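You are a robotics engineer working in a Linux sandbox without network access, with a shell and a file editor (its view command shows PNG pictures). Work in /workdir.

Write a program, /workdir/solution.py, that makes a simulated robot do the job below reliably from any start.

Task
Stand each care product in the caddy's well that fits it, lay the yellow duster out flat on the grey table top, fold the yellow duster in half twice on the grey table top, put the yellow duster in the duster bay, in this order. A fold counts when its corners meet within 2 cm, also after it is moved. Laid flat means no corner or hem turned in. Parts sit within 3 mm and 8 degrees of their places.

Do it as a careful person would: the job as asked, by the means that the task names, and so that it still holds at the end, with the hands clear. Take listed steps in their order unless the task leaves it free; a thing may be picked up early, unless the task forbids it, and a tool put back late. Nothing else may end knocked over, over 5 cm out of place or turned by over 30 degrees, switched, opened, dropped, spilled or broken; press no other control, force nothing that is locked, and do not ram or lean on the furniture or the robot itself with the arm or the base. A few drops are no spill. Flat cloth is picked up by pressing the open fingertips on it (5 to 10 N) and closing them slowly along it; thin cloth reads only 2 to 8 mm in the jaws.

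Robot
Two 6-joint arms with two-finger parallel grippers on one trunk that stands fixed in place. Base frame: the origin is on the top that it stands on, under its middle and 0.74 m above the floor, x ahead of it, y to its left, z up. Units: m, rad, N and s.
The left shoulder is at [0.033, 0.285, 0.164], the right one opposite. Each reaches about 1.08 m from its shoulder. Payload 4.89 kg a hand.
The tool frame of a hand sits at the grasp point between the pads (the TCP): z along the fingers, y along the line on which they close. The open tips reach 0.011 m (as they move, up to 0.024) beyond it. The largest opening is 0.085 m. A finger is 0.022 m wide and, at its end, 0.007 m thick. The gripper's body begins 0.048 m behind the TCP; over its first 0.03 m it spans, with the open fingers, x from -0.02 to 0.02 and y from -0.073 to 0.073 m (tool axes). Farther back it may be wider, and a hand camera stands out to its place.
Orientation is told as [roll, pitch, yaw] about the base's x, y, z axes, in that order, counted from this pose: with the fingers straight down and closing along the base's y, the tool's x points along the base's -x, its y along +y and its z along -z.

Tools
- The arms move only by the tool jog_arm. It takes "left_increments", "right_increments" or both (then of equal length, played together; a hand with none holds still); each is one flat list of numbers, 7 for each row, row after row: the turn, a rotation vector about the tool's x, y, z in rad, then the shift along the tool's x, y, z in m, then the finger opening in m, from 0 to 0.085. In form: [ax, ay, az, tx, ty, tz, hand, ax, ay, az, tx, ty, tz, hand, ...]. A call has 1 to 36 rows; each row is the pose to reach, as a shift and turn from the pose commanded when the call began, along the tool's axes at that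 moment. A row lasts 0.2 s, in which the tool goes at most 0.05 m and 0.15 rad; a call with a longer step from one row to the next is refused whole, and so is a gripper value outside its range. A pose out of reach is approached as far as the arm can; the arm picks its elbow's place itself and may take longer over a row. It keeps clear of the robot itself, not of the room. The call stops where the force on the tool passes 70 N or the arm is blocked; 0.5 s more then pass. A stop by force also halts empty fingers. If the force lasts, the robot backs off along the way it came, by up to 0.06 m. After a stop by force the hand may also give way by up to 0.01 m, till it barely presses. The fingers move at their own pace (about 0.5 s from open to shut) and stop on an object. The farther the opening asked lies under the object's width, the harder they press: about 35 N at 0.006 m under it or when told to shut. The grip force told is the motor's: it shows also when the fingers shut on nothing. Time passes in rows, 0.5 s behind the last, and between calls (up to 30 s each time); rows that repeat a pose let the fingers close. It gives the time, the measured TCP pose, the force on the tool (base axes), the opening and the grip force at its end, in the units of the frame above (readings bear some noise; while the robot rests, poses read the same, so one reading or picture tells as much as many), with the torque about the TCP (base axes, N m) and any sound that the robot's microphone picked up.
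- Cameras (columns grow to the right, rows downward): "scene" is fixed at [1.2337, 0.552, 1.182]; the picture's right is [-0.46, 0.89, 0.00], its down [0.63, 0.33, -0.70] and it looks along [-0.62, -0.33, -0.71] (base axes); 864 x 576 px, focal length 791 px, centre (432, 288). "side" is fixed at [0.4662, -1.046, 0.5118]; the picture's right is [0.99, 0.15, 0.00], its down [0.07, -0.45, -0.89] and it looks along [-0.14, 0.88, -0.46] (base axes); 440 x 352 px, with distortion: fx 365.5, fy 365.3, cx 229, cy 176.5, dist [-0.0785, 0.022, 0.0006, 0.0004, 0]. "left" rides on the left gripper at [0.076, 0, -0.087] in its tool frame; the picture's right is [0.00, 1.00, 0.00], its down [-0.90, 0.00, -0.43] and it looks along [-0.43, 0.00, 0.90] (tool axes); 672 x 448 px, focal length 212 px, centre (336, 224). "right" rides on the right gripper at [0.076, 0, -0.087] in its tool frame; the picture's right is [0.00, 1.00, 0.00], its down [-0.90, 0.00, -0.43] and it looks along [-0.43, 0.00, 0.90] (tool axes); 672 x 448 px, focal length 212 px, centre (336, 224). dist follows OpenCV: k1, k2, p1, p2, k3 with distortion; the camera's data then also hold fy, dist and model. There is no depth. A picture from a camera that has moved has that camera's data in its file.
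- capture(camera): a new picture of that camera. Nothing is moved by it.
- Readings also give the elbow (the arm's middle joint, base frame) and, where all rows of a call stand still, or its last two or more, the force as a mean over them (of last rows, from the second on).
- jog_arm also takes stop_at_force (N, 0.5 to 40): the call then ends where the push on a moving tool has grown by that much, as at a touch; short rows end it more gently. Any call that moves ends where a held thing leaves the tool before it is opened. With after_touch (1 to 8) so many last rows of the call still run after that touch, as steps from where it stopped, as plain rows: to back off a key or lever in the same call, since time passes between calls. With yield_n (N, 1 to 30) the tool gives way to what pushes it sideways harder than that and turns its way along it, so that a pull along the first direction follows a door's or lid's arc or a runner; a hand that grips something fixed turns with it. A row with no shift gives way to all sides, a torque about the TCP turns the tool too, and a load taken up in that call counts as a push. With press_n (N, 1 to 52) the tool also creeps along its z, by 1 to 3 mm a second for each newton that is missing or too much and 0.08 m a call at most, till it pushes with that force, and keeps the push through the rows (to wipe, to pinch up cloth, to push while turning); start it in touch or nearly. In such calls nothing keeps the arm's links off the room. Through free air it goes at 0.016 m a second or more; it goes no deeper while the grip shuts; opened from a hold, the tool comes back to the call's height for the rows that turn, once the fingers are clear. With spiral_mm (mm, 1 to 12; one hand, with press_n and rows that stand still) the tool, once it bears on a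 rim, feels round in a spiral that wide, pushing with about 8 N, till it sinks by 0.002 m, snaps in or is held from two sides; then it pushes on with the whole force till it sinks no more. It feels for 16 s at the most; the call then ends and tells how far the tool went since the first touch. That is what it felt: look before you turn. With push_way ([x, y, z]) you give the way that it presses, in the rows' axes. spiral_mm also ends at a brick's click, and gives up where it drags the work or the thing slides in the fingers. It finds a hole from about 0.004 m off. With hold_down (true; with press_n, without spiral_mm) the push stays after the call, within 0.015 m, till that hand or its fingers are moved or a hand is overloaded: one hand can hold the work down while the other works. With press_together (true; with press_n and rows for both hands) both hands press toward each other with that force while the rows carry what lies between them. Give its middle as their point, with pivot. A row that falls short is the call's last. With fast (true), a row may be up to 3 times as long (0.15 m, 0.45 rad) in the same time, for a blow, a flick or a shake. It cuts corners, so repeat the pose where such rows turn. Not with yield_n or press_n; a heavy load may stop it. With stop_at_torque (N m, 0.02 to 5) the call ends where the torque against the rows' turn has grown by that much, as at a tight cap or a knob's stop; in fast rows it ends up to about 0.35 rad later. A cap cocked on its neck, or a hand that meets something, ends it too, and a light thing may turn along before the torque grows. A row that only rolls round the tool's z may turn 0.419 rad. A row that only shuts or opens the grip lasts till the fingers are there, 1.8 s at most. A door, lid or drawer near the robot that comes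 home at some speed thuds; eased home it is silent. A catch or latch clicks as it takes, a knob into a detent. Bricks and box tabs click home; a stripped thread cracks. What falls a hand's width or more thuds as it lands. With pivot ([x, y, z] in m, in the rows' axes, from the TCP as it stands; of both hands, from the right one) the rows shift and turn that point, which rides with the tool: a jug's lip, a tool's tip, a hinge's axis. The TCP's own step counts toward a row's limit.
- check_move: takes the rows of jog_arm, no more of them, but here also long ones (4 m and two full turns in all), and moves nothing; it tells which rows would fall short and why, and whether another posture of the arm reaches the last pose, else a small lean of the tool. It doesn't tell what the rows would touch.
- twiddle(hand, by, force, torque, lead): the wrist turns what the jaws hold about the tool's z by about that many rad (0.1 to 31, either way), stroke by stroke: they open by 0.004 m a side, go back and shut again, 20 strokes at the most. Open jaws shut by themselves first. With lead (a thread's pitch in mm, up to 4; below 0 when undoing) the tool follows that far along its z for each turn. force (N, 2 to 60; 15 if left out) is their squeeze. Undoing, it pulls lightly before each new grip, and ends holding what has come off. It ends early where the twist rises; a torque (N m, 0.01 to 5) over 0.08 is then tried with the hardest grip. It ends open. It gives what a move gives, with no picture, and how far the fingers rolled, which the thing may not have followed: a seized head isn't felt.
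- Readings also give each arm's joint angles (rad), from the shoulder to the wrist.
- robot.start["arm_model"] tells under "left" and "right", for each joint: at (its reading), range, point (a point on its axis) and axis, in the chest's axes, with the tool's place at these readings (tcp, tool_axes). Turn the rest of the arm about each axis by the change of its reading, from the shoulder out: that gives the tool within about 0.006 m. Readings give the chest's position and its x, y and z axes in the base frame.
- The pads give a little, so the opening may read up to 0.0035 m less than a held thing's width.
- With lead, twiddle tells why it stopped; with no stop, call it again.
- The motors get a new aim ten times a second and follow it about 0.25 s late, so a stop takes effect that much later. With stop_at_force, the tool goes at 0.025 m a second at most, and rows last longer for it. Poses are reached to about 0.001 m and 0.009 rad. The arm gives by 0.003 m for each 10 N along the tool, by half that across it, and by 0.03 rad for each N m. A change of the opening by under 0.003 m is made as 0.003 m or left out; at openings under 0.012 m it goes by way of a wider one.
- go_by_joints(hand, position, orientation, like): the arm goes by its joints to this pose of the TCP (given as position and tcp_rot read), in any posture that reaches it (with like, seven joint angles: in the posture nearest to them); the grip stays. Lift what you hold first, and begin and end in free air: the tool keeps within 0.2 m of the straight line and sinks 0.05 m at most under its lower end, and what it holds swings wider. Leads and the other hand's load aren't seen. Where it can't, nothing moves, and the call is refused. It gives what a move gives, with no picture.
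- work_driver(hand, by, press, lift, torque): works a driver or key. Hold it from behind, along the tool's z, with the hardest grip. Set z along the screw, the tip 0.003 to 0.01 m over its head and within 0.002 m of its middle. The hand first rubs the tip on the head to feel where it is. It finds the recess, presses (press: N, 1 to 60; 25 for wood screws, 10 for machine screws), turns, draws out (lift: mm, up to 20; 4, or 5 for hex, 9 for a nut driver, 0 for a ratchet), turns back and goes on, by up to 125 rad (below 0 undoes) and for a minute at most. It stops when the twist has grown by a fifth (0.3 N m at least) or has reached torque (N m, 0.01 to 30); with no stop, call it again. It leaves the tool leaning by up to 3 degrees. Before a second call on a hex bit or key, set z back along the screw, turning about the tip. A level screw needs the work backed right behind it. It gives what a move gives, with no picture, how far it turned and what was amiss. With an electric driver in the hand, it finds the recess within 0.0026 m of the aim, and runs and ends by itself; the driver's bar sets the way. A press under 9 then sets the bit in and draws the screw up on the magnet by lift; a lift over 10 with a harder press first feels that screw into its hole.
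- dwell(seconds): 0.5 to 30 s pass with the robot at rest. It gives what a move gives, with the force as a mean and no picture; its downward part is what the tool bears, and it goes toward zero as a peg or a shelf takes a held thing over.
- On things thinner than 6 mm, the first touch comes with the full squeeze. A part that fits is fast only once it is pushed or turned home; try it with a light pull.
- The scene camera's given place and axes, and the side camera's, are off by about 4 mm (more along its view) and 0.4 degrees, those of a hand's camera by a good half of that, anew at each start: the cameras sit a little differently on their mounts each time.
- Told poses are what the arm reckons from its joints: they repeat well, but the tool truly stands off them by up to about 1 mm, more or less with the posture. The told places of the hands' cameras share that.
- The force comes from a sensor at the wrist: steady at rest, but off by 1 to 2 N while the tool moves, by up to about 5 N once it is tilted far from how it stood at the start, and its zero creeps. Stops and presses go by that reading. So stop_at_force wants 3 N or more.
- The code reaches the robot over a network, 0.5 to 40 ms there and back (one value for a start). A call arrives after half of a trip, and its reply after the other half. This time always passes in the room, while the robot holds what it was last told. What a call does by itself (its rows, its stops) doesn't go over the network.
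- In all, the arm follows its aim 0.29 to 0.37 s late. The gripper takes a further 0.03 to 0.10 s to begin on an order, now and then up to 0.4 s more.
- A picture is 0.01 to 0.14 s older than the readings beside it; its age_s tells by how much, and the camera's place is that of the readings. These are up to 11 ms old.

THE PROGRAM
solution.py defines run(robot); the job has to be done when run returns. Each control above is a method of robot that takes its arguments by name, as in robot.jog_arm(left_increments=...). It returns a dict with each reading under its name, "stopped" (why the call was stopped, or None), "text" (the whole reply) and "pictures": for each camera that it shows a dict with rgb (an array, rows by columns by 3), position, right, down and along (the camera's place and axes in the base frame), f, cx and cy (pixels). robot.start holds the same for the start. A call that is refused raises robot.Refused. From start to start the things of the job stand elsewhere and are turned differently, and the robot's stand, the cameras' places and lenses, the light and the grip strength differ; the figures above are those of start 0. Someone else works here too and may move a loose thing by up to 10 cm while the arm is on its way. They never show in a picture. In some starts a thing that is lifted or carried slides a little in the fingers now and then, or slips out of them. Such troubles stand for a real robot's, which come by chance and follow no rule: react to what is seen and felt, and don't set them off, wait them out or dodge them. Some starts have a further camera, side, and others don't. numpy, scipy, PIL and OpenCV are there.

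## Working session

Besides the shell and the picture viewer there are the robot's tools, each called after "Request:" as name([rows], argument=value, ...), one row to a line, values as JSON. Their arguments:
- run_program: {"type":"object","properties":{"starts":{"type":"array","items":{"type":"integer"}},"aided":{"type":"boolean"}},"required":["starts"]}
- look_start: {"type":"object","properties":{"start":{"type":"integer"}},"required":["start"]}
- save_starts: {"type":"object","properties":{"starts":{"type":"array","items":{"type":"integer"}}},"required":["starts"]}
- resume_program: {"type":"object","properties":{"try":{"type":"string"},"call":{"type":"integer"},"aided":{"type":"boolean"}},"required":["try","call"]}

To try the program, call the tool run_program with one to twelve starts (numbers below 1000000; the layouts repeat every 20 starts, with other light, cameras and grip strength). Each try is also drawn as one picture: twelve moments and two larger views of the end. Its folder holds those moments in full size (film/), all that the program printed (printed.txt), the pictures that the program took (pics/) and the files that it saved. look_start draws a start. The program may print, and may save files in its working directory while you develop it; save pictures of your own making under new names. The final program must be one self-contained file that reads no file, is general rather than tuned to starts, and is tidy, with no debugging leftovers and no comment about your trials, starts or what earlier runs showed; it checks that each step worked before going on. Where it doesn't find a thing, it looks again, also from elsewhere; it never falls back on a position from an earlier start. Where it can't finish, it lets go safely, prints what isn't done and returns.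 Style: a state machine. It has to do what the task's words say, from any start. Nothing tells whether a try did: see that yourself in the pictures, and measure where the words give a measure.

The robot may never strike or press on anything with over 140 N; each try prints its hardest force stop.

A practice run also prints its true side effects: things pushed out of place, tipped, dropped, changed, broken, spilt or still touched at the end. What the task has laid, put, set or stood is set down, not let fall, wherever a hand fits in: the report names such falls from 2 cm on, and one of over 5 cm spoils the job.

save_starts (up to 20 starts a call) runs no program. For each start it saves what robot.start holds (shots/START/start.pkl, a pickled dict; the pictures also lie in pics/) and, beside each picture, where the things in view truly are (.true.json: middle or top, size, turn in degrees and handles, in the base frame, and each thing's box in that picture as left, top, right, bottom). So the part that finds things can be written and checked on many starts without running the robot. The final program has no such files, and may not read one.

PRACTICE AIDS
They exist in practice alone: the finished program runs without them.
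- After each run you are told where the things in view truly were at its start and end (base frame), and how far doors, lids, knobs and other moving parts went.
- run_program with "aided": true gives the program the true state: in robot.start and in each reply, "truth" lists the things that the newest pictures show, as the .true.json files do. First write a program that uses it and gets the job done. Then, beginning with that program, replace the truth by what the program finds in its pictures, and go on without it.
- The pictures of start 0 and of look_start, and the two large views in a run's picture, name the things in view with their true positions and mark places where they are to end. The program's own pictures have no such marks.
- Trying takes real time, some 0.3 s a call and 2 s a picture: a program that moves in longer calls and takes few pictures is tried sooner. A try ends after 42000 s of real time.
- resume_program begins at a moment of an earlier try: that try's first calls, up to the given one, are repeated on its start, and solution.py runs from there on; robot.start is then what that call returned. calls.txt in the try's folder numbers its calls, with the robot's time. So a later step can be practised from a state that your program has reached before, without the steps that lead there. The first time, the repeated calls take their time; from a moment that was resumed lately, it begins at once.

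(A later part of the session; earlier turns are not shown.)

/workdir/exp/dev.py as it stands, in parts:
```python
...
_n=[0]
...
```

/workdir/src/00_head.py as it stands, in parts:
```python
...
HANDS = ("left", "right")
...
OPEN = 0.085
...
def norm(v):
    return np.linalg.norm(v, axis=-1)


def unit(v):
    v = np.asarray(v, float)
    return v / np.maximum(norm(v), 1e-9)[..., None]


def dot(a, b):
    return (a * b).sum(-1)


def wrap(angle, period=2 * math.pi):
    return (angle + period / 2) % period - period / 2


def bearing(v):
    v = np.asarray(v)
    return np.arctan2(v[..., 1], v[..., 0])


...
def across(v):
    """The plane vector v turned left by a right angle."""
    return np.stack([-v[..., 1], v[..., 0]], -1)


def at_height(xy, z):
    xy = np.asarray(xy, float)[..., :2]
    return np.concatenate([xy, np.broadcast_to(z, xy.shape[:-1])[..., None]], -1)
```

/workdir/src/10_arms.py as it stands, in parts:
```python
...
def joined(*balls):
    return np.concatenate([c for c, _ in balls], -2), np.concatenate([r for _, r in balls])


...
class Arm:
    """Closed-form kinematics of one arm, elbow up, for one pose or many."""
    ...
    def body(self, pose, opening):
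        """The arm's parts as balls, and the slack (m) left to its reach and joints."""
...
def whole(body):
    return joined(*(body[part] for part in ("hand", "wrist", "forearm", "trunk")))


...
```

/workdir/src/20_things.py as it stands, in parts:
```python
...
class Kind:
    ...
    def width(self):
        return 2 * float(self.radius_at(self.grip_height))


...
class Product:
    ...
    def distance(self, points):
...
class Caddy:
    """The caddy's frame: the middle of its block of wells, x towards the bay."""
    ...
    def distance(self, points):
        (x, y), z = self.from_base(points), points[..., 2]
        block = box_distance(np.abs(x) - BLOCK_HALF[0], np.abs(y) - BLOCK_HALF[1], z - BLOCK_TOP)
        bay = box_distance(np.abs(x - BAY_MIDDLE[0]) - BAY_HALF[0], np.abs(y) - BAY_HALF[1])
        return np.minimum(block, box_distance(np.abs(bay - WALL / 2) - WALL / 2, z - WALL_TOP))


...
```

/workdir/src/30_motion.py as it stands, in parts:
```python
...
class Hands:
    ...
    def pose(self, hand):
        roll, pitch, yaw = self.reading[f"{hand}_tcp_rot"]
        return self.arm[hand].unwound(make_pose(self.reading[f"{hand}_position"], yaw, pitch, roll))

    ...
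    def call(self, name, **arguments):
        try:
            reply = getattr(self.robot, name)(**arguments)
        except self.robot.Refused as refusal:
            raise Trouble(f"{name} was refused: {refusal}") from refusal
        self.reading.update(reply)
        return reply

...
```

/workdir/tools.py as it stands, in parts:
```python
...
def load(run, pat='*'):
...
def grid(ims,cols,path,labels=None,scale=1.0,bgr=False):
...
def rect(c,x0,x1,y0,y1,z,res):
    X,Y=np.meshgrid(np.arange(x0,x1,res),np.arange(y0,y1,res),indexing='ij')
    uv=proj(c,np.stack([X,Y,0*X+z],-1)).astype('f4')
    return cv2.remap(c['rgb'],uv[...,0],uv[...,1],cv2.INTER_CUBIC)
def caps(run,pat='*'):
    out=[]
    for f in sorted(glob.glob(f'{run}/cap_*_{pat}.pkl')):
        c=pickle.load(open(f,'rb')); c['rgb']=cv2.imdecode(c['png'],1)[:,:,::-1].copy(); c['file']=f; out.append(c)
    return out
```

View /workdir/v/g.png

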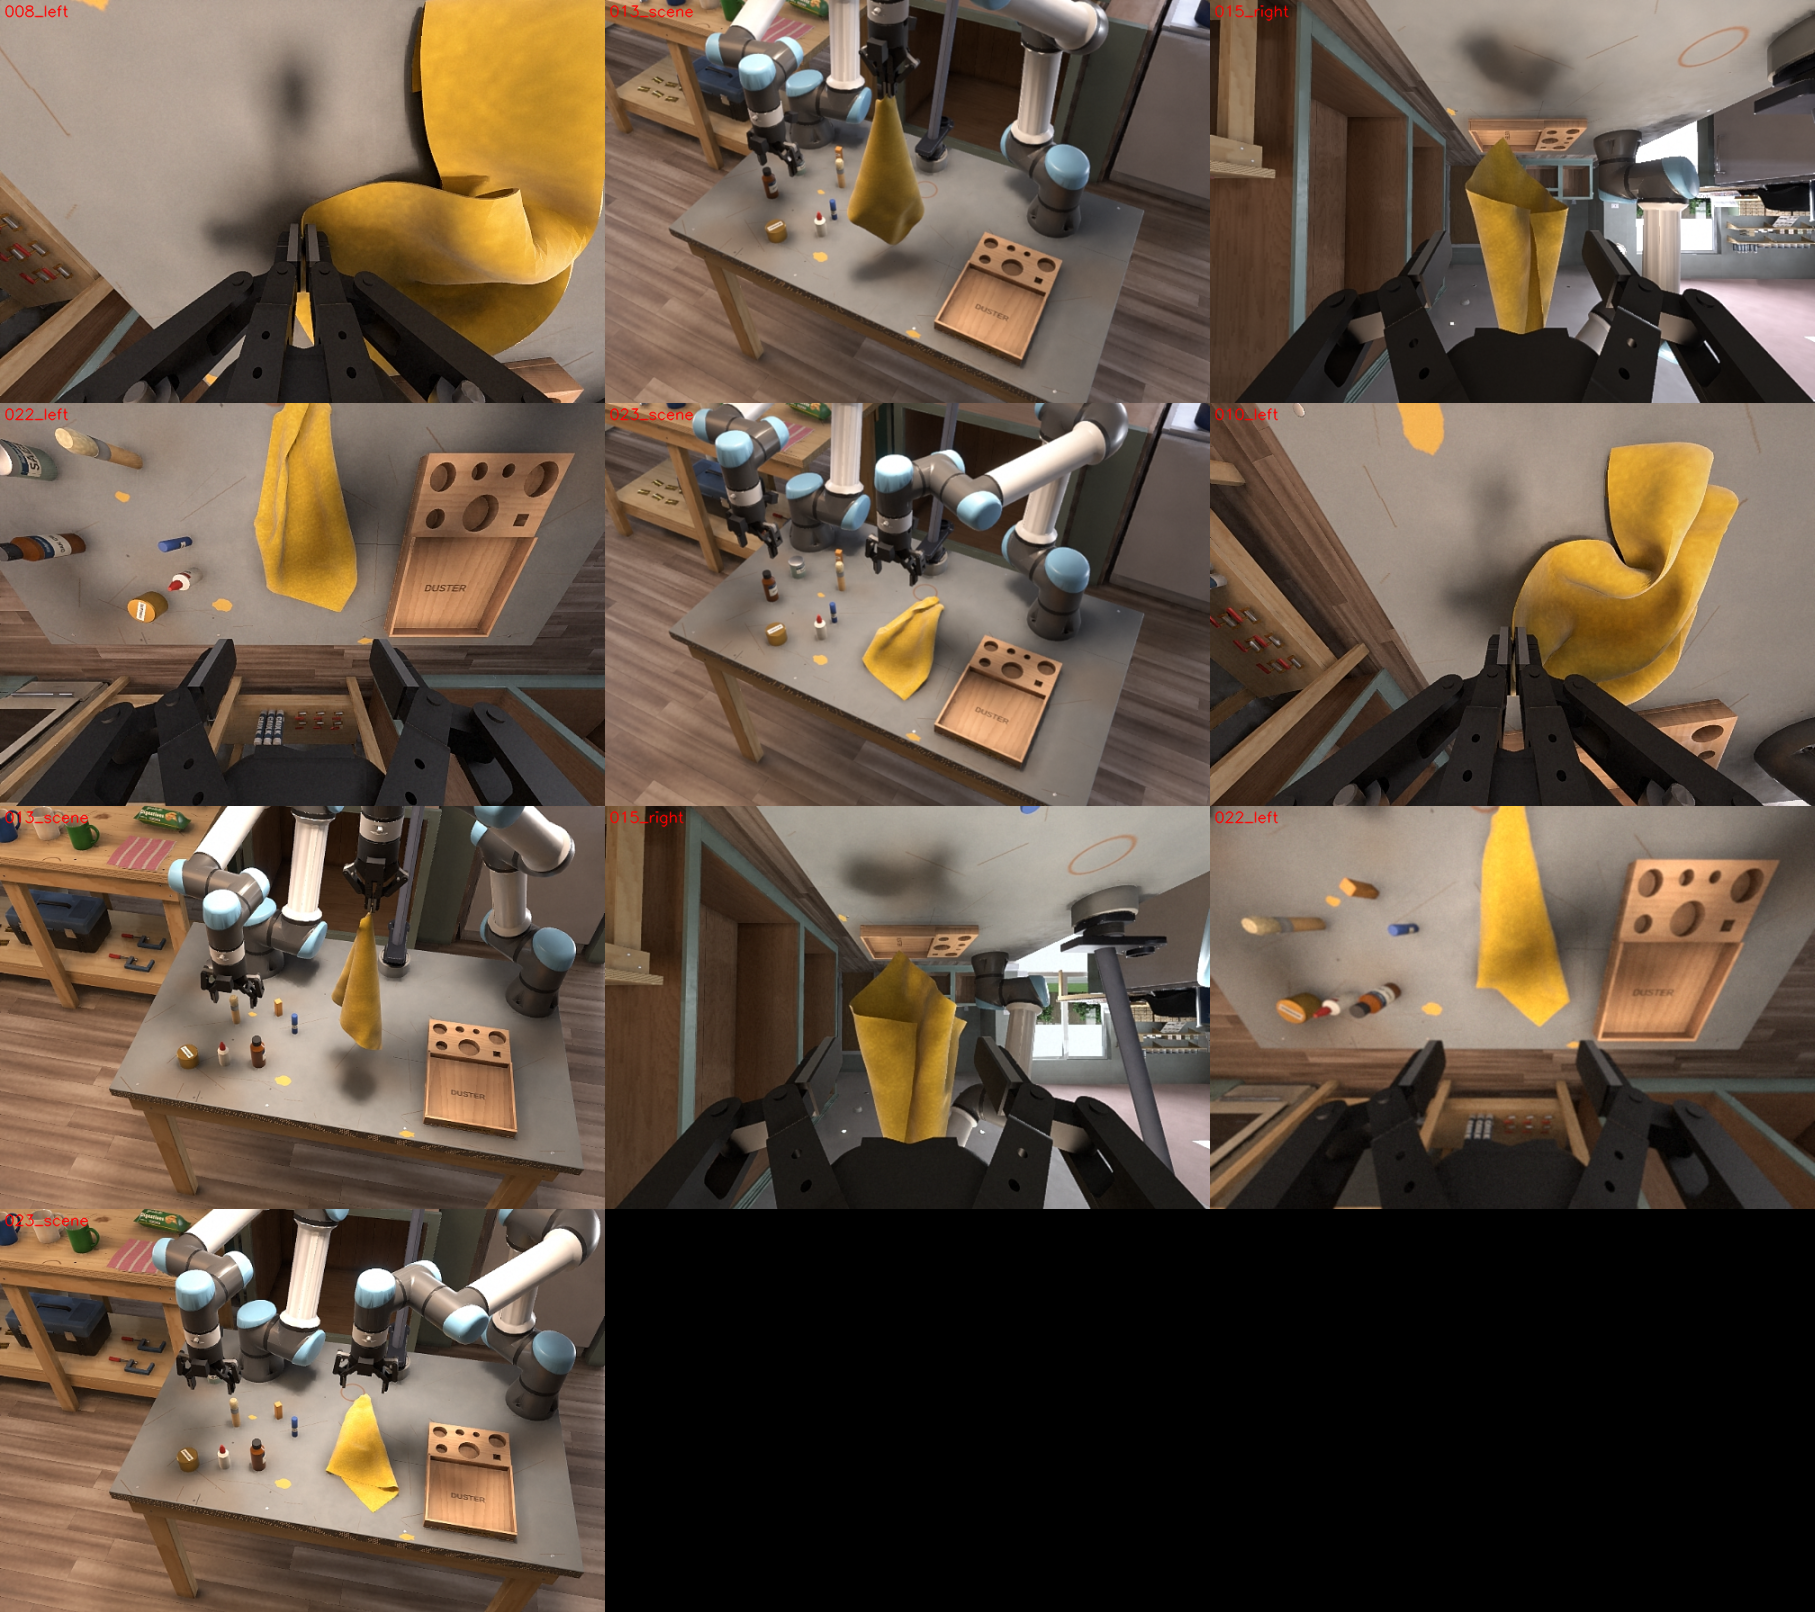

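```bash
cd /workdir && tail -3 runs/004_start0/calls.txt; for s in 0 1 6 12 15 3 4 5; do echo $s $(tail -1 runs/004_start$s/calls.txt | cut -c1-80) $(grep -c END runs/004_start$s/printed.txt); done
cat > /tmp/a.py <<'E'
import tools,numpy as np,cv2,glob
ims=[];lab=[]
for r in sorted(glob.glob('runs/004_*')):
    c=tools.caps(r,'survey')[-1]
    T=tools.rect(c,0.1,0.65,-0.4,0.35,0.002,0.002)
    f=T.astype('f4')+2
    sat=(f.max(-1)-f.min(-1))/f.max(-1)
    g=np.median(f[(sat<.3)&(f.mean(-1)>70)],0)
    n=f/g
    y=1-n[...,2]/np.maximum(n[...,0],n[...,1])
    ims+=[T,cv2.applyColorMap((np.clip(y,0,1)*255).astype('u1'),cv2.COLORMAP_TURBO)[:,:,::-1]];lab+=[r[-7:],str(g.round())]
tools.grid(ims,6,'v/g.png',lab,0.85)
E
PYTHONPATH=. python3 /tmp/a.py
```

```text
182 226.0 s capture
183 232.7 s jog_arm
184 232.8 s capture
0 184 232.8 s capture 7
1 189 282.9 s capture 7
6 174 217.9 s capture 7
12 174 222.4 s capture 7
15 182 246.6 s jog_arm 7
3 180 222.6 s capture 7
4 173 217.4 s capture 7
5 182 220.5 s capture 7Traceback (most recent call last):
  File "/tmp/a.py", line 1, in <module>
    import tools,numpy as np,cv2,glob
  File "/workdir/tools.py", line 1, in <module>
    import pickle, glob, json, cv2, numpy as np, os, sys
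ModuleNotFoundError: No module named 'cv2'
```

View /workdir/v/g.png

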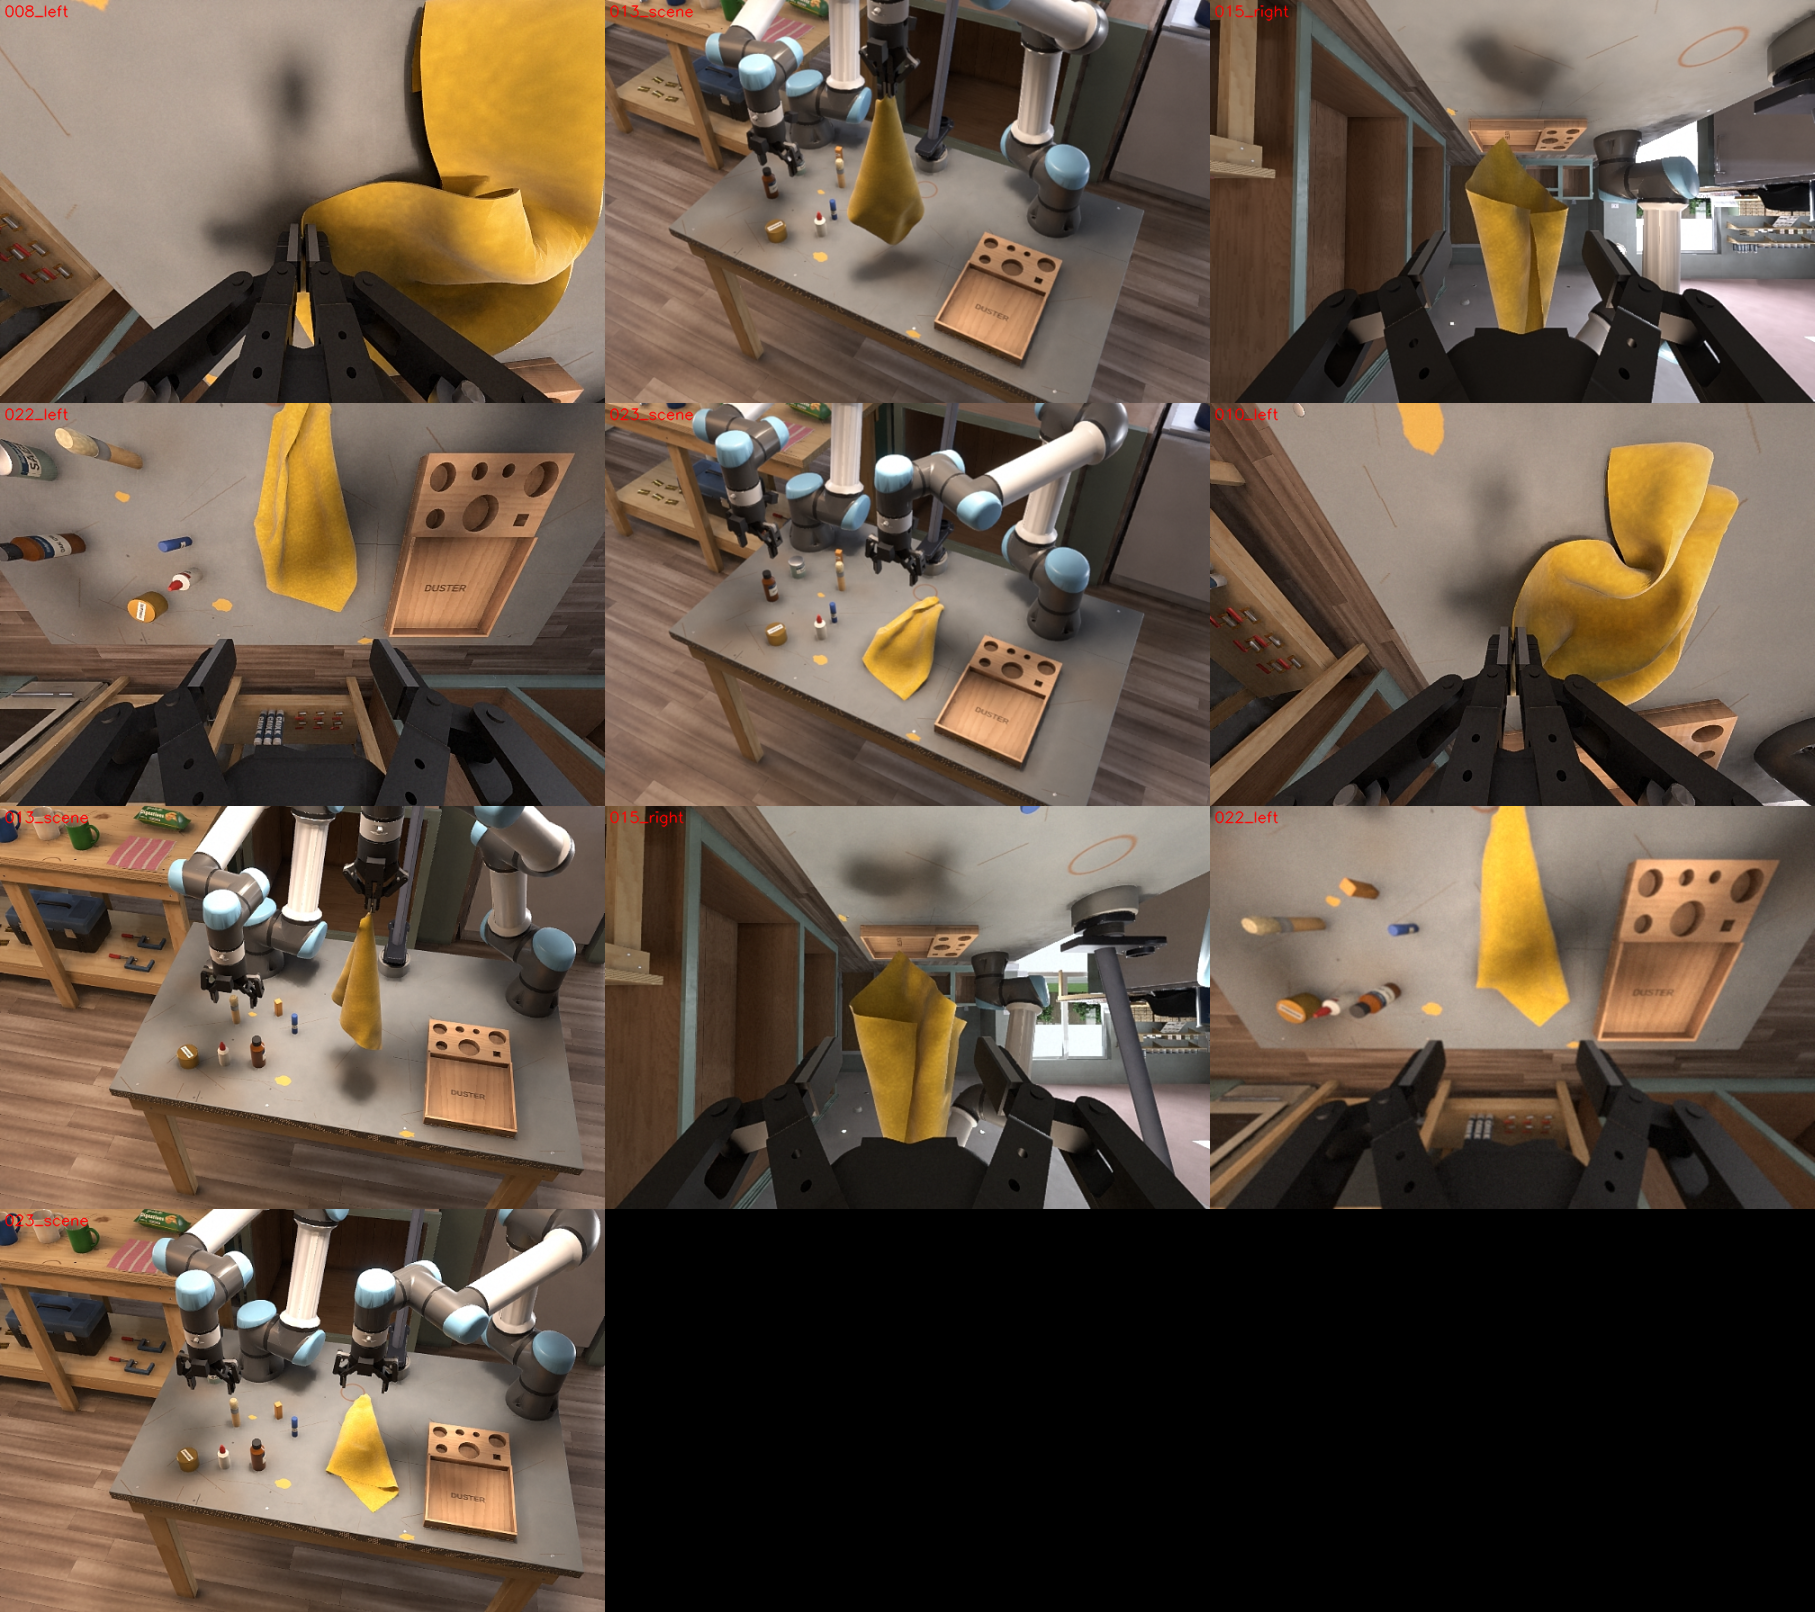

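```bash
cd /workdir && echo $PYTHONPATH; cp /tmp/a.py a_.py && python3 a_.py
```

```text
(no output)
```

View /workdir/v/g.png

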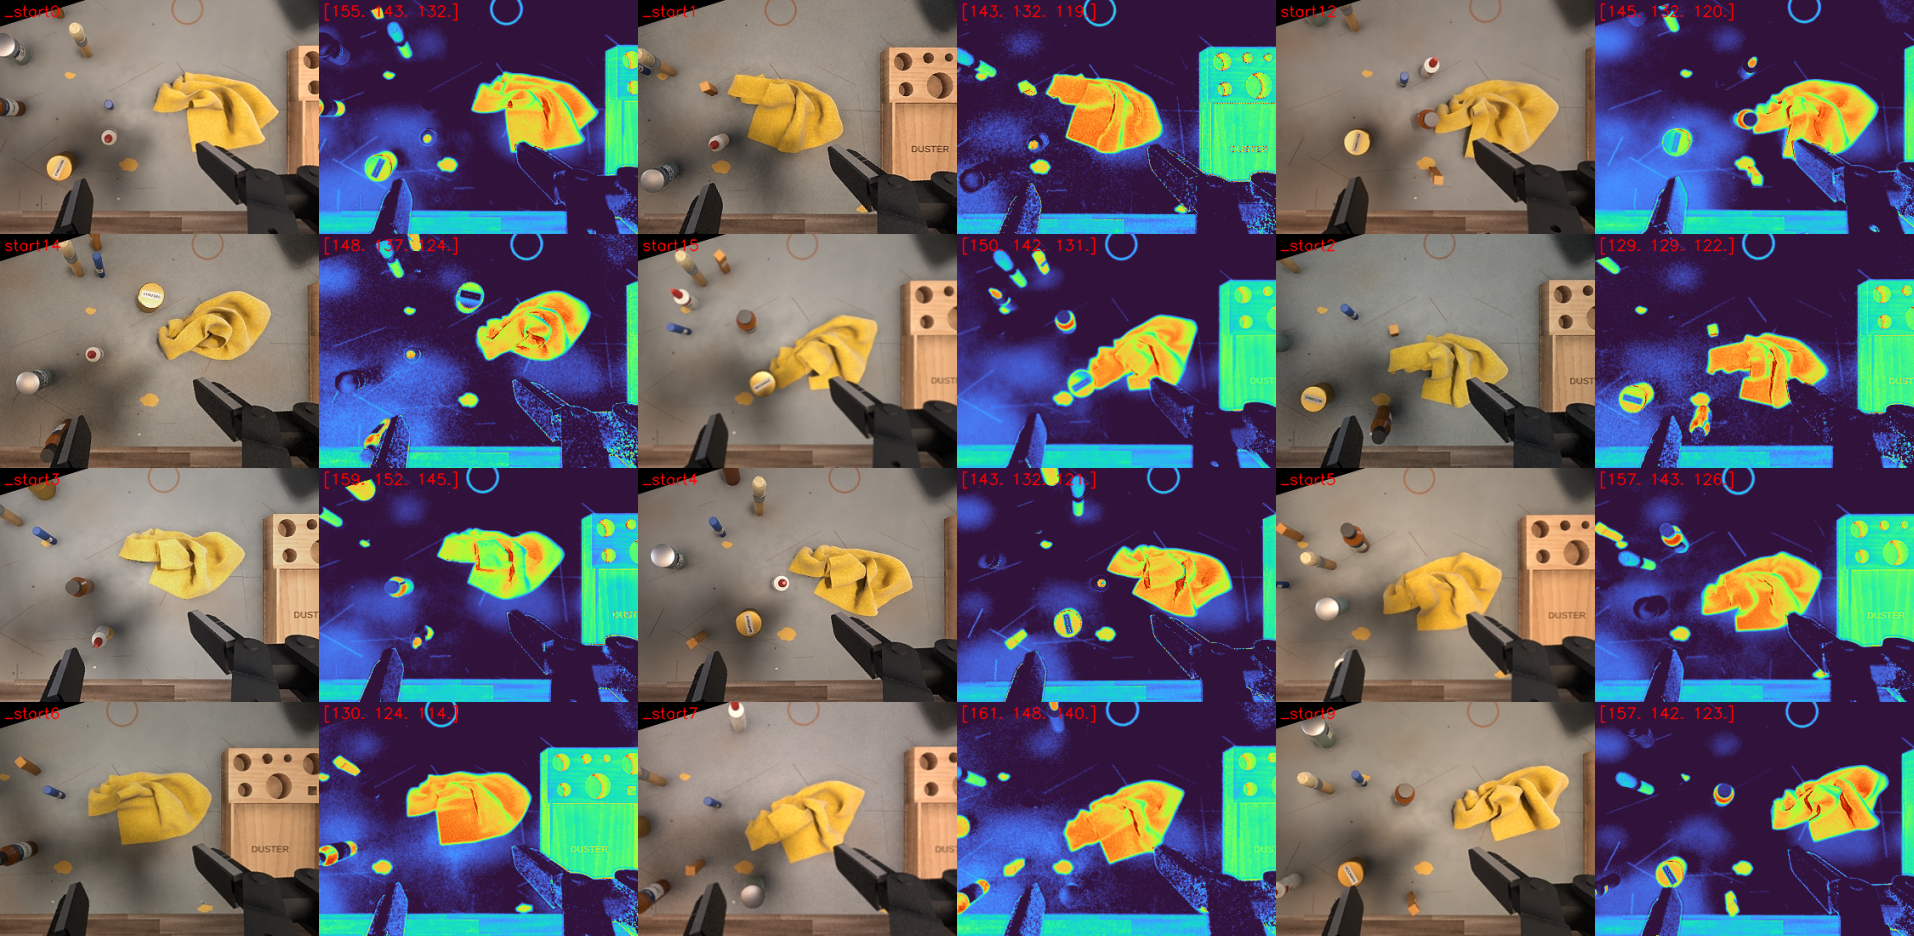

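```bash
cd /workdir && rm a_.py; cat > /tmp/a.py <<'E'
import tools,numpy as np,cv2,glob
ims=[];lab=[]
for r in sorted(glob.glob('runs/004_*')):
  for c in (tools.caps(r,'survey')[-1],tools.caps(r,'survey')[0]):
    T=tools.rect(c,0.1,0.65,-0.4,0.35,0.002,0.002)
    f=cv2.GaussianBlur(T.astype('f4'),(0,0),.7)+2
    sat=(f.max(-1)-f.min(-1))/f.max(-1)
    g=np.median(f[(sat<.3)&(f.mean(-1)>70)],0)
    n=f/g
    y=1-n[...,2]/np.maximum(n[...,0],n[...,1])
    h=(n[...,1]-n[...,2])/np.maximum(n[...,0]-n[...,2],.05)
    y2=(n[...,1]-n[...,2])/n[...,0]
    if c['cam']=='right' or len(ims)<0: ims+=[cv2.applyColorMap((np.clip((h-.5)*2,0,1)*255*(y>.3)).astype('u1'),cv2.COLORMAP_TURBO)[:,:,::-1]];lab+=[r[-7:]]
    t=c['truth']['grey table top']['top']
    k,l,st,ce=cv2.connectedComponentsWithStats(cv2.erode((y>.35).astype('u1'),np.ones((3,3))))
    out=[]
    for i in range(1,k):
        p=np.array([.1+ce[i][1]*.002,-.4+ce[i][0]*.002])
        if st[i,4]<15: continue
        kind='cloth' if np.linalg.norm(p-c['truth']['yellow duster']['centre'][:2])<.05 and st[i,4]>2000 else 'stain' if min(np.linalg.norm(p-t[:2]-np.array(s)) for s in ((.235,-.145),(.315,.205),(.025,-.28)))<.012 else None
        if kind: m=l==i; out.append('%s y %s h %s v %.2f'%(kind,np.percentile(y[m],[5,50]).round(2),np.percentile(h[m],[5,50,95]).round(2),np.median(n[...,0][m])))
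    print(r[-7:],c['cam'],' | '.join(out))
tools.grid(ims,4,'v/g.png',lab,1)
E
python3 /tmp/a.py
```

```text
_start0 right stain y [0.53 0.56] h [0.67 0.68 0.68] v 1.55 | cloth y [0.5  0.64] h [0.66 0.75 0.81] v 1.58 | stain y [0.54 0.62] h [0.6  0.63 0.64] v 1.07
_start0 left cloth y [0.48 0.63] h [0.68 0.76 0.83] v 1.45 | stain y [0.51 0.56] h [0.68 0.69 0.7 ] v 1.49
_start1 right stain y [0.41 0.45] h [0.51 0.54 0.63] v 0.87 | cloth y [0.55 0.71] h [0.68 0.73 0.77] v 1.55 | stain y [0.55 0.62] h [0.61 0.62 0.64] v 1.11
_start1 left cloth y [0.46 0.62] h [0.7  0.75 0.85] v 1.50 | stain y [0.51 0.57] h [0.67 0.68 0.69] v 1.53
start12 right stain y [0.53 0.56] h [0.67 0.68 0.68] v 1.57 | cloth y [0.48 0.65] h [0.66 0.74 0.79] v 1.55
start12 left cloth y [0.48 0.66] h [0.46 0.77 0.86] v 1.45
start14 right cloth y [0.48 0.63] h [0.65 0.75 0.81] v 1.53 | stain y [0.52 0.55] h [0.67 0.69 0.7 ] v 1.56 | stain y [0.52 0.57] h [0.65 0.68 0.7 ] v 1.52
start14 left cloth y [0.5  0.64] h [0.64 0.76 0.83] v 1.43
start15 right stain y [0.51 0.56] h [0.62 0.64 0.64] v 1.41 | cloth y [0.48 0.64] h [0.65 0.73 0.79] v 1.57 | stain y [0.53 0.63] h [0.58 0.6  0.62] v 1.03
start15 left cloth y [0.5  0.65] h [0.64 0.76 0.82] v 1.43
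_start2 right cloth y [0.51 0.69] h [0.67 0.73 0.77] v 1.55
_start2 left cloth y [0.47 0.67] h [0.7  0.75 0.78] v 1.46
_start3 right cloth y [0.43 0.53] h [0.68 0.84 0.98] v 1.47 | stain y [0.53 0.58] h [0.6  0.62 0.63] v 0.66
_start3 left cloth y [0.37 0.47] h [0.77 1.12 1.25] v 1.16
_start4 right cloth y [0.51 0.66] h [0.66 0.74 0.79] v 1.61 | stain y [0.54 0.59] h [0.65 0.66 0.67] v 1.59
_start4 left stain y [0.52 0.56] h [0.64 0.65 0.66] v 1.42 | cloth y [0.52 0.67] h [0.69 0.74 0.8 ] v 1.49 | stain y [0.51 0.59] h [0.66 0.67 0.68] v 1.51
_start5 right cloth y [0.51 0.66] h [0.67 0.73 0.8 ] v 1.52 | stain y [0.53 0.61] h [0.62 0.64 0.65] v 1.18
_start5 left cloth y [0.47 0.67] h [0.69 0.76 0.81] v 1.46 | stain y [0.5  0.55] h [0.68 0.7  0.71] v 1.51
_start6 right cloth y [0.55 0.68] h [0.69 0.74 0.8 ] v 1.56 | stain y [0.54 0.61] h [0.61 0.62 0.63] v 1.08 | stain y [0.57 0.65] h [0.59 0.61 0.62] v 1.04
_start6 left cloth y [0.44 0.6 ] h [0.68 0.8  0.98] v 1.41 | stain y [0.48 0.54] h [0.66 0.72 0.75] v 1.41
_start7 right stain y [0.53 0.57] h [0.64 0.65 0.66] v 1.52 | cloth y [0.52 0.67] h [0.68 0.74 0.84] v 1.53 | stain y [0.53 0.65] h [0.57 0.59 0.62] v 0.93
_start7 left cloth y [0.49 0.63] h [0.7  0.82 0.94] v 1.44 | stain y [0.52 0.57] h [0.67 0.71 0.73] v 1.44
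_start9 right cloth y [0.45 0.64] h [0.65 0.74 0.81] v 1.57 | stain y [0.53 0.59] h [0.65 0.67 0.68] v 1.55
_start9 left cloth y [0.53 0.67] h [0.69 0.75 0.8 ] v 1.47 | stain y [0.51 0.57] h [0.67 0.69 0.69] v 1.51
```

```bash
cd /workdir && cat > src/40_pictures.py <<'E'
# ---------------------------------------------------------------- pictures


class Picture:
    """A hand camera's picture, with the table's grey as its white and the arms masked."""

    def __init__(self, shot, arms, mount=np.zeros(6)):
        self.shot = shot
        self.focal, self.centre = shot["f"], np.array([shot["cx"], shot["cy"]]) - 0.5
        self.remount(mount)
        rgb = np.asarray(shot["rgb"], np.float32) + 2
        self.size = rgb.shape[1::-1]
        columns, rows = np.meshgrid(*(np.arange(1.5, n, 4) for n in self.size))
        pixels = np.stack([columns, rows], -1)
        hidden = self.covered(self.rays(pixels), arms)
        self.free = cv2.resize(np.float32(~hidden), self.size) > 0.75
        self.colour = rgb / self.table_grey(rgb[2::4, 2::4], self.on_plane(pixels, 0.0), ~hidden)

    def remount(self, mount):
        """Set the camera's place and axes, corrected by a turn and a shift in its own frame."""
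        told = np.array([self.shot[key] for key in ("right", "down", "along")])
        self.axes = Rotation.from_rotvec(mount[:3]).as_matrix() @ told
        self.place = self.shot["position"] + mount[3:] @ told

    def covered(self, rays, balls):
        centres, radii = balls[0] - self.place, balls[1]
        reach = dot(centres, centres) - radii ** 2
        ahead = (reach > 0.02 ** 2) & (centres @ self.axes[2] > 0)
        return (np.float32(rays) @ np.float32(centres[ahead] / np.sqrt(reach[ahead, None])).T > 1).any(-1)

    @staticmethod
    def table_grey(rgb, places, free):
        dull = rgb.min(-1) > 0.68 * rgb.max(-1)
        near = (np.abs(places[..., 0] - 0.28) < 0.25) & (np.abs(places[..., 1]) < 0.55)
        samples = rgb[free & dull & near & (rgb.mean(-1) > 60)]
        return np.median(samples if len(samples) > 200 else rgb[free], 0)

    def project(self, points):
        local = (points - self.place) @ self.axes.T
        return self.centre + self.focal * local[..., :2] / np.maximum(local[..., 2:], 1e-3)

    def rays(self, pixels):
        return unit(at_height((pixels - self.centre) / self.focal, 1.0) @ self.axes)

    def on_plane(self, pixels, z):
        rays = self.rays(pixels)
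        return self.place + rays * ((self.place[2] - z) / np.maximum(-rays[..., 2:], 1e-3))

    def sample(self, pixels):
        """The colours at these pixels, and whether they can be seen."""
        shape = pixels.shape[:-1]
        flat = np.float32(pixels).reshape(-1, 2)
        padded = np.resize(flat, (-(-len(flat) // 1024), 1024, 2))
        colour = cv2.remap(self.colour, padded, None, cv2.INTER_LINEAR).reshape(-1, 3)
        free = cv2.remap(np.float32(self.free), padded, None, cv2.INTER_LINEAR).ravel() > 0.99
        return colour[:len(flat)].reshape(shape + (3,)), free[:len(flat)].reshape(shape)


def yellowness(colour):
    return 1 - colour[..., 2] / np.maximum(colour[..., :2].max(-1), 0.05)


E
cat > src/44_outline.py <<'E'
# ---------------------------------------------------------------- seeing the duster

SIDE = 0.30
MAP_CORNER, MAP_CELL, MAP_SHAPE = np.array([0.0, -0.66]), 0.0015, (440, 880)
MAP = MAP_CORNER + MAP_CELL * np.stack(np.indices(MAP_SHAPE), -1)


def disc(radius):
    size = 2 * round(radius / MAP_CELL) + 1
    return cv2.getStructuringElement(cv2.MORPH_ELLIPSE, (size, size))


@dataclass
class Corner:
    """A corner of an outline with its two edges, as directions and straight lengths."""
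    place: np.ndarray
    edges: np.ndarray
    lengths: np.ndarray

    @property
    def angle(self):
        return math.acos(np.clip(self.edges[0] @ self.edges[1], -1, 1))

    @property
    def inward(self):
        return unit(self.edges.sum(0))


class Outline:
    """The duster's outline on the table, counterclockwise in even steps."""
    STEP = 0.002

    def __init__(self, mask, unseen):
        contour = max(cv2.findContours(np.uint8(mask), cv2.RETR_EXTERNAL, cv2.CHAIN_APPROX_NONE)[0], key=len)
        cells = contour[:, 0, ::-1]
        line = ndimage.gaussian_filter1d(MAP_CORNER + MAP_CELL * cells, 1.0, axis=0, mode="wrap")
        line = np.vstack([line, line[:1]])
        way = np.concatenate([[0], np.cumsum(norm(np.diff(line, axis=0)))])
        steps = np.arange(0, way[-1], self.STEP)
        self.points = np.stack([np.interp(steps, way, line[:, k]) for k in range(2)], -1)
        if dot(across(self.points), np.roll(self.points, -1, 0)).sum() < 0:
            self.points = self.points[::-1]
        self.area = mask.sum() * MAP_CELL ** 2
        self.middle = MAP[mask].mean(0)
        self.cut = cv2.dilate(np.uint8(unseen), disc(0.004))[tuple(cells.T)].mean()
        self.corners = self.find_corners()

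    def run(self, index, first, last):
        """The points from first to last (m) along the outline, counted from one of them."""
        steps = np.arange(round(abs(first) / self.STEP), round(abs(last) / self.STEP) + 1)
        return self.points[(index + int(np.sign(last)) * steps) % len(self.points)]

    def edge(self, index, way):
        """The straight edge that leaves a point: a point on it, its direction and its length."""
        near = self.run(index, 0.008, way * 0.04)
        heading = unit(near[-4:].mean(0) - near[:4].mean(0))
        points = self.run(index, 0.0, way * 1.6 * SIDE)
        chords = unit(points[5:] - points[0])
        bulge = np.tril(np.abs(across(chords) @ (points[5:] - points[0]).T)).max(1)
        bent = np.flatnonzero(bulge > 0.004 + 0.035 * norm(points[5:] - points[0]))
        end = points[5:][bent[0] - 1 if len(bent) else -1]
        return near.mean(0), heading, norm(end - points[0])

    def find_corners(self):
        reach = round(0.016 / self.STEP)
        ahead, behind = (np.roll(self.points, k, 0) - self.points for k in (-reach, reach))
        bend = wrap(bearing(ahead) - bearing(-behind))
        peaks = (bend == ndimage.maximum_filter1d(bend, 2 * reach + 1, mode="wrap")) & (bend > 0.5)
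        corners = []
        for index in np.flatnonzero(peaks):
            (a, u, m), (b, v, n) = self.edge(index, 1), self.edge(index, -1)
            place = self.points[index]
            if abs(across(u) @ v) > 0.5:
                crossing = a + u * (across(b - a) @ v) / (across(u) @ v)
                place = crossing if norm(crossing - place) < 0.006 else place
            corners.append(Corner(place, np.array([u, v]), np.array([m, n])))
        return corners

    def extent(self, heading):
        along = self.points @ heading
        return along.min(), along.max()

    def ends(self):
        """The two points of the outline that lie farthest apart."""
        spans = norm(self.points[:, None] - self.points)
        return self.points[list(np.unravel_index(spans.argmax(), spans.shape))]

    def corner_near(self, place):
        return min(self.corners, key=lambda corner: norm(corner.place - place))


class TableMap:
    """Finds the duster from above, and remembers the yellow paint marks that it must ignore."""

    def __init__(self):
        self.marks = np.zeros(MAP_SHAPE, bool)

    def outline(self, picture, ignored, z=0.002):
        colour, free = picture.sample(picture.project(at_height(MAP, z)))
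        free &= ~ignored
        yellow = free & (yellowness(colour) > 0.33) & (colour[..., 0] > 0.3)
        yellow = cv2.morphologyEx(np.uint8(yellow), cv2.MORPH_OPEN, disc(0.0015)) > 0
        labels, count = ndimage.label(yellow & ~self.marks)
        sizes = np.bincount(labels.ravel(), (yellowness(colour) > 0.42).ravel())[1:]
        if not count or sizes.max() * MAP_CELL ** 2 < 0.005:
            return None
        cloth = ndimage.binary_fill_holes(labels == 1 + sizes.argmax())
        apart = free & (cv2.dilate(np.uint8(cloth), disc(0.02)) == 0)
        self.marks[apart] = cv2.dilate(np.uint8(yellow & apart), disc(0.003))[apart] > 0
        cloth |= yellow & self.marks & (cv2.morphologyEx(np.uint8(cloth), cv2.MORPH_CLOSE, disc(0.12)) > 0)
        return Outline(cloth, ~free)


E
cat > exp/cdev.py <<'E'
import pickle, time, os, re, glob
LOGF=open('log.txt','a')
def log(H,*a):
    s=' '.join(['[%.1f]'%H.reading['time']]+[str(np.round(x,4).tolist() if isinstance(x,(np.ndarray,float)) else x) for x in a])
    LOGF.write(s+'\n'); LOGF.flush()
TRUTH={}; _n=[0]
def snap(H,cam,tag):
    r=H.call('capture',camera=cam); p=dict(r['pictures'][cam]); _n[0]+=1
    for t in r.get('truth') or []: TRUTH[t['name']]=t
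    arms=joined(*(whole(H.arm[h].body(H.pose(h),min(max(H.width(h),0),OPEN))) for h in HANDS))
    p.update(cam=cam,tag=tag,truth=dict(TRUTH),poses={h:H.pose(h) for h in HANDS},widths={h:H.width(h) for h in HANDS},time=H.reading['time'],arms=arms)
    p['png']=cv2.imencode('.png',p['rgb'][:,:,::-1])[1]; q=dict(p); del q['rgb']
    pickle.dump(q,open('cap_%03d_%s.pkl'%(_n[0],tag.replace(' ','_')),'wb'))
    d=TRUTH.get('yellow duster',{}); log(H,'snap',_n[0],cam,tag,d.get('own_corners'),d.get('lies_open'),d.get('top_z'))
    return p
class Wrapped:
    def __init__(s,robot):
        s.r=robot; s.Refused=robot.Refused; s.start=dict(robot.start)
        k=int(re.findall(r'start(\d+)',os.getcwd())[-1])
        o=pickle.load(open('/workdir/shots/%d/start.pkl'%(k%20),'rb'))
        for key in o:
            if key not in s.start: s.start[key]=o[key]
    def __getattr__(s,n): return getattr(s.r,n)
E
cat > /tmp/a.py <<'E'
import tools,glob,pickle,time
exec(''.join(open(f).read() for f in sorted(glob.glob('src/[0-4]*.py'))))
ims=[];lab=[]
for r in sorted(glob.glob('runs/004_*')):
    c=tools.caps(r,'survey')[2]; st=pickle.load(open('shots/%s/start.pkl'%r.split('start')[1],'rb'))
    arms=joined(*(whole(Arm(st,h).body(c['poses'][h],OPEN)) for h in HANDS))
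    c=tools.caps(r,'survey')[-1]; arms=joined(*(whole(Arm(st,h).body(c['poses'][h],OPEN)) for h in HANDS))
    t=time.time(); P=Picture(c,arms); t1=time.time()
    cad=Caddy(np.array(c['truth']['oak caddy']['centre'][:2])-[.105,0],0.)
    o=TableMap().outline(P,cad.distance(at_height(MAP,0.02))<.012); print(t1-t,time.time()-t1,o.cut,[(round(math.degrees(k.angle)),k.lengths.round(2).tolist()) for k in o.corners])
    col,free=P.sample(P.project(at_height(MAP,.002))); im=(np.clip(col*150*(.5+.5*free[...,None]),0,255)).astype('u1')
    px=lambda p:((p-MAP_CORNER)/MAP_CELL)[...,::-1].round().astype('i4')
    cv2.polylines(im,[px(o.points)],True,(0,0,255),1)
    for k in o.corners:
        for e,l in zip(k.edges,k.lengths): cv2.line(im,px(k.place),px(k.place+e*l),(255,0,0),1)
    ims.append(im[100:420,250:680])
tools.grid(ims,4,'v/g.png',None,1)
E
python3 /tmp/a.py
```

```text
0.02330923080444336 0.42874574661254883 0.09325396825396826 [(137, [0.06, 0.02]), (72, [0.07, 0.06]), (103, [0.03, 0.08]), (149, [0.09, 0.08]), (110, [0.03, 0.1]), (92, [0.1, 0.06]), (142, [0.02, 0.18])]
0.011641740798950195 0.40340280532836914 0.04149377593360996 [(112, [0.05, 0.07]), (87, [0.07, 0.05]), (179, [0.03, 0.02]), (92, [0.12, 0.08]), (105, [0.03, 0.13]), (175, [0.06, 0.04])]
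0.0075457096099853516 0.37323498725891113 0.07777777777777778 [(175, [0.03, 0.11]), (119, [0.02, 0.02]), (31, [0.03, 0.03]), (65, [0.03, 0.03]), (160, [0.08, 0.02]), (13, [0.03, 0.01]), (122, [0.07, 0.09]), (108, [0.08, 0.05])]
0.0074155330657958984 0.375058650970459 0.0 [(163, [0.02, 0.05]), (131, [0.04, 0.02]), (146, [0.05, 0.04]), (85, [0.06, 0.06]), (114, [0.04, 0.08])]
0.008005380630493164 0.37671542167663574 0.06771653543307087 [(158, [0.02, 0.13]), (145, [0.03, 0.03]), (151, [0.03, 0.03]), (163, [0.03, 0.04]), (102, [0.02, 0.04]), (73, [0.04, 0.01]), (94, [0.03, 0.02]), (90, [0.03, 0.03]), (149, [0.03, 0.04]), (151, [0.03, 0.02]), (69, [0.04, 0.03]), (128, [0.03, 0.04]), (86, [0.15, 0.06]), (90, [0.09, 0.03])]
0.009220600128173828 0.3759009838104248 0.1509433962264151 [(159, [0.03, 0.04]), (108, [0.05, 0.09]), (62, [0.03, 0.06]), (175, [0.05, 0.02]), (158, [0.04, 0.02]), (90, [0.1, 0.05]), (111, [0.03, 0.09]), (89, [0.06, 0.03]), (103, [0.05, 0.05]), (87, [0.1, 0.05]), (160, [0.04, 0.1])]
0.007401227951049805 0.36801934242248535 0.0 [(155, [0.07, 0.12]), (125, [0.05, 0.03]), (78, [0.09, 0.05]), (98, [0.1, 0.05]), (94, [0.08, 0.12])]
0.009006738662719727 0.3712751865386963 0.04068522483940043 [(158, [0.03, 0.19]), (137, [0.06, 0.02]), (73, [0.08, 0.06]), (88, [0.14, 0.04]), (134, [0.02, 0.08]), (97, [0.07, 0.1])]
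0.007320404052734375 0.3712012767791748 0.10495049504950495 [(177, [0.03, 0.16]), (148, [0.06, 0.03]), (74, [0.08, 0.06]), (90, [0.11, 0.04]), (116, [0.03, 0.11]), (102, [0.1, 0.04]), (100, [0.1, 0.1]), (141, [0.16, 0.1])]
0.007563591003417969 0.36174488067626953 0.0 [(140, [0.05, 0.19]), (130, [0.06, 0.05]), (79, [0.07, 0.06]), (93, [0.17, 0.08]), (119, [0.06, 0.09])]
0.009153127670288086 0.37530970573425293 0.06804123711340206 [(172, [0.02, 0.15]), (168, [0.04, 0.02]), (145, [0.03, 0.04]), (124, [0.05, 0.03]), (83, [0.07, 0.05]), (97, [0.1, 0.06]), (165, [0.03, 0.1]), (155, [0.13, 0.02]), (87, [0.08, 0.13])]
0.007682323455810547 0.37168169021606445 0.0 [(180, [0.03, 0.02]), (143, [0.06, 0.03]), (77, [0.08, 0.07]), (88, [0.15, 0.05]), (68, [0.03, 0.04]), (80, [0.03, 0.08])]
```

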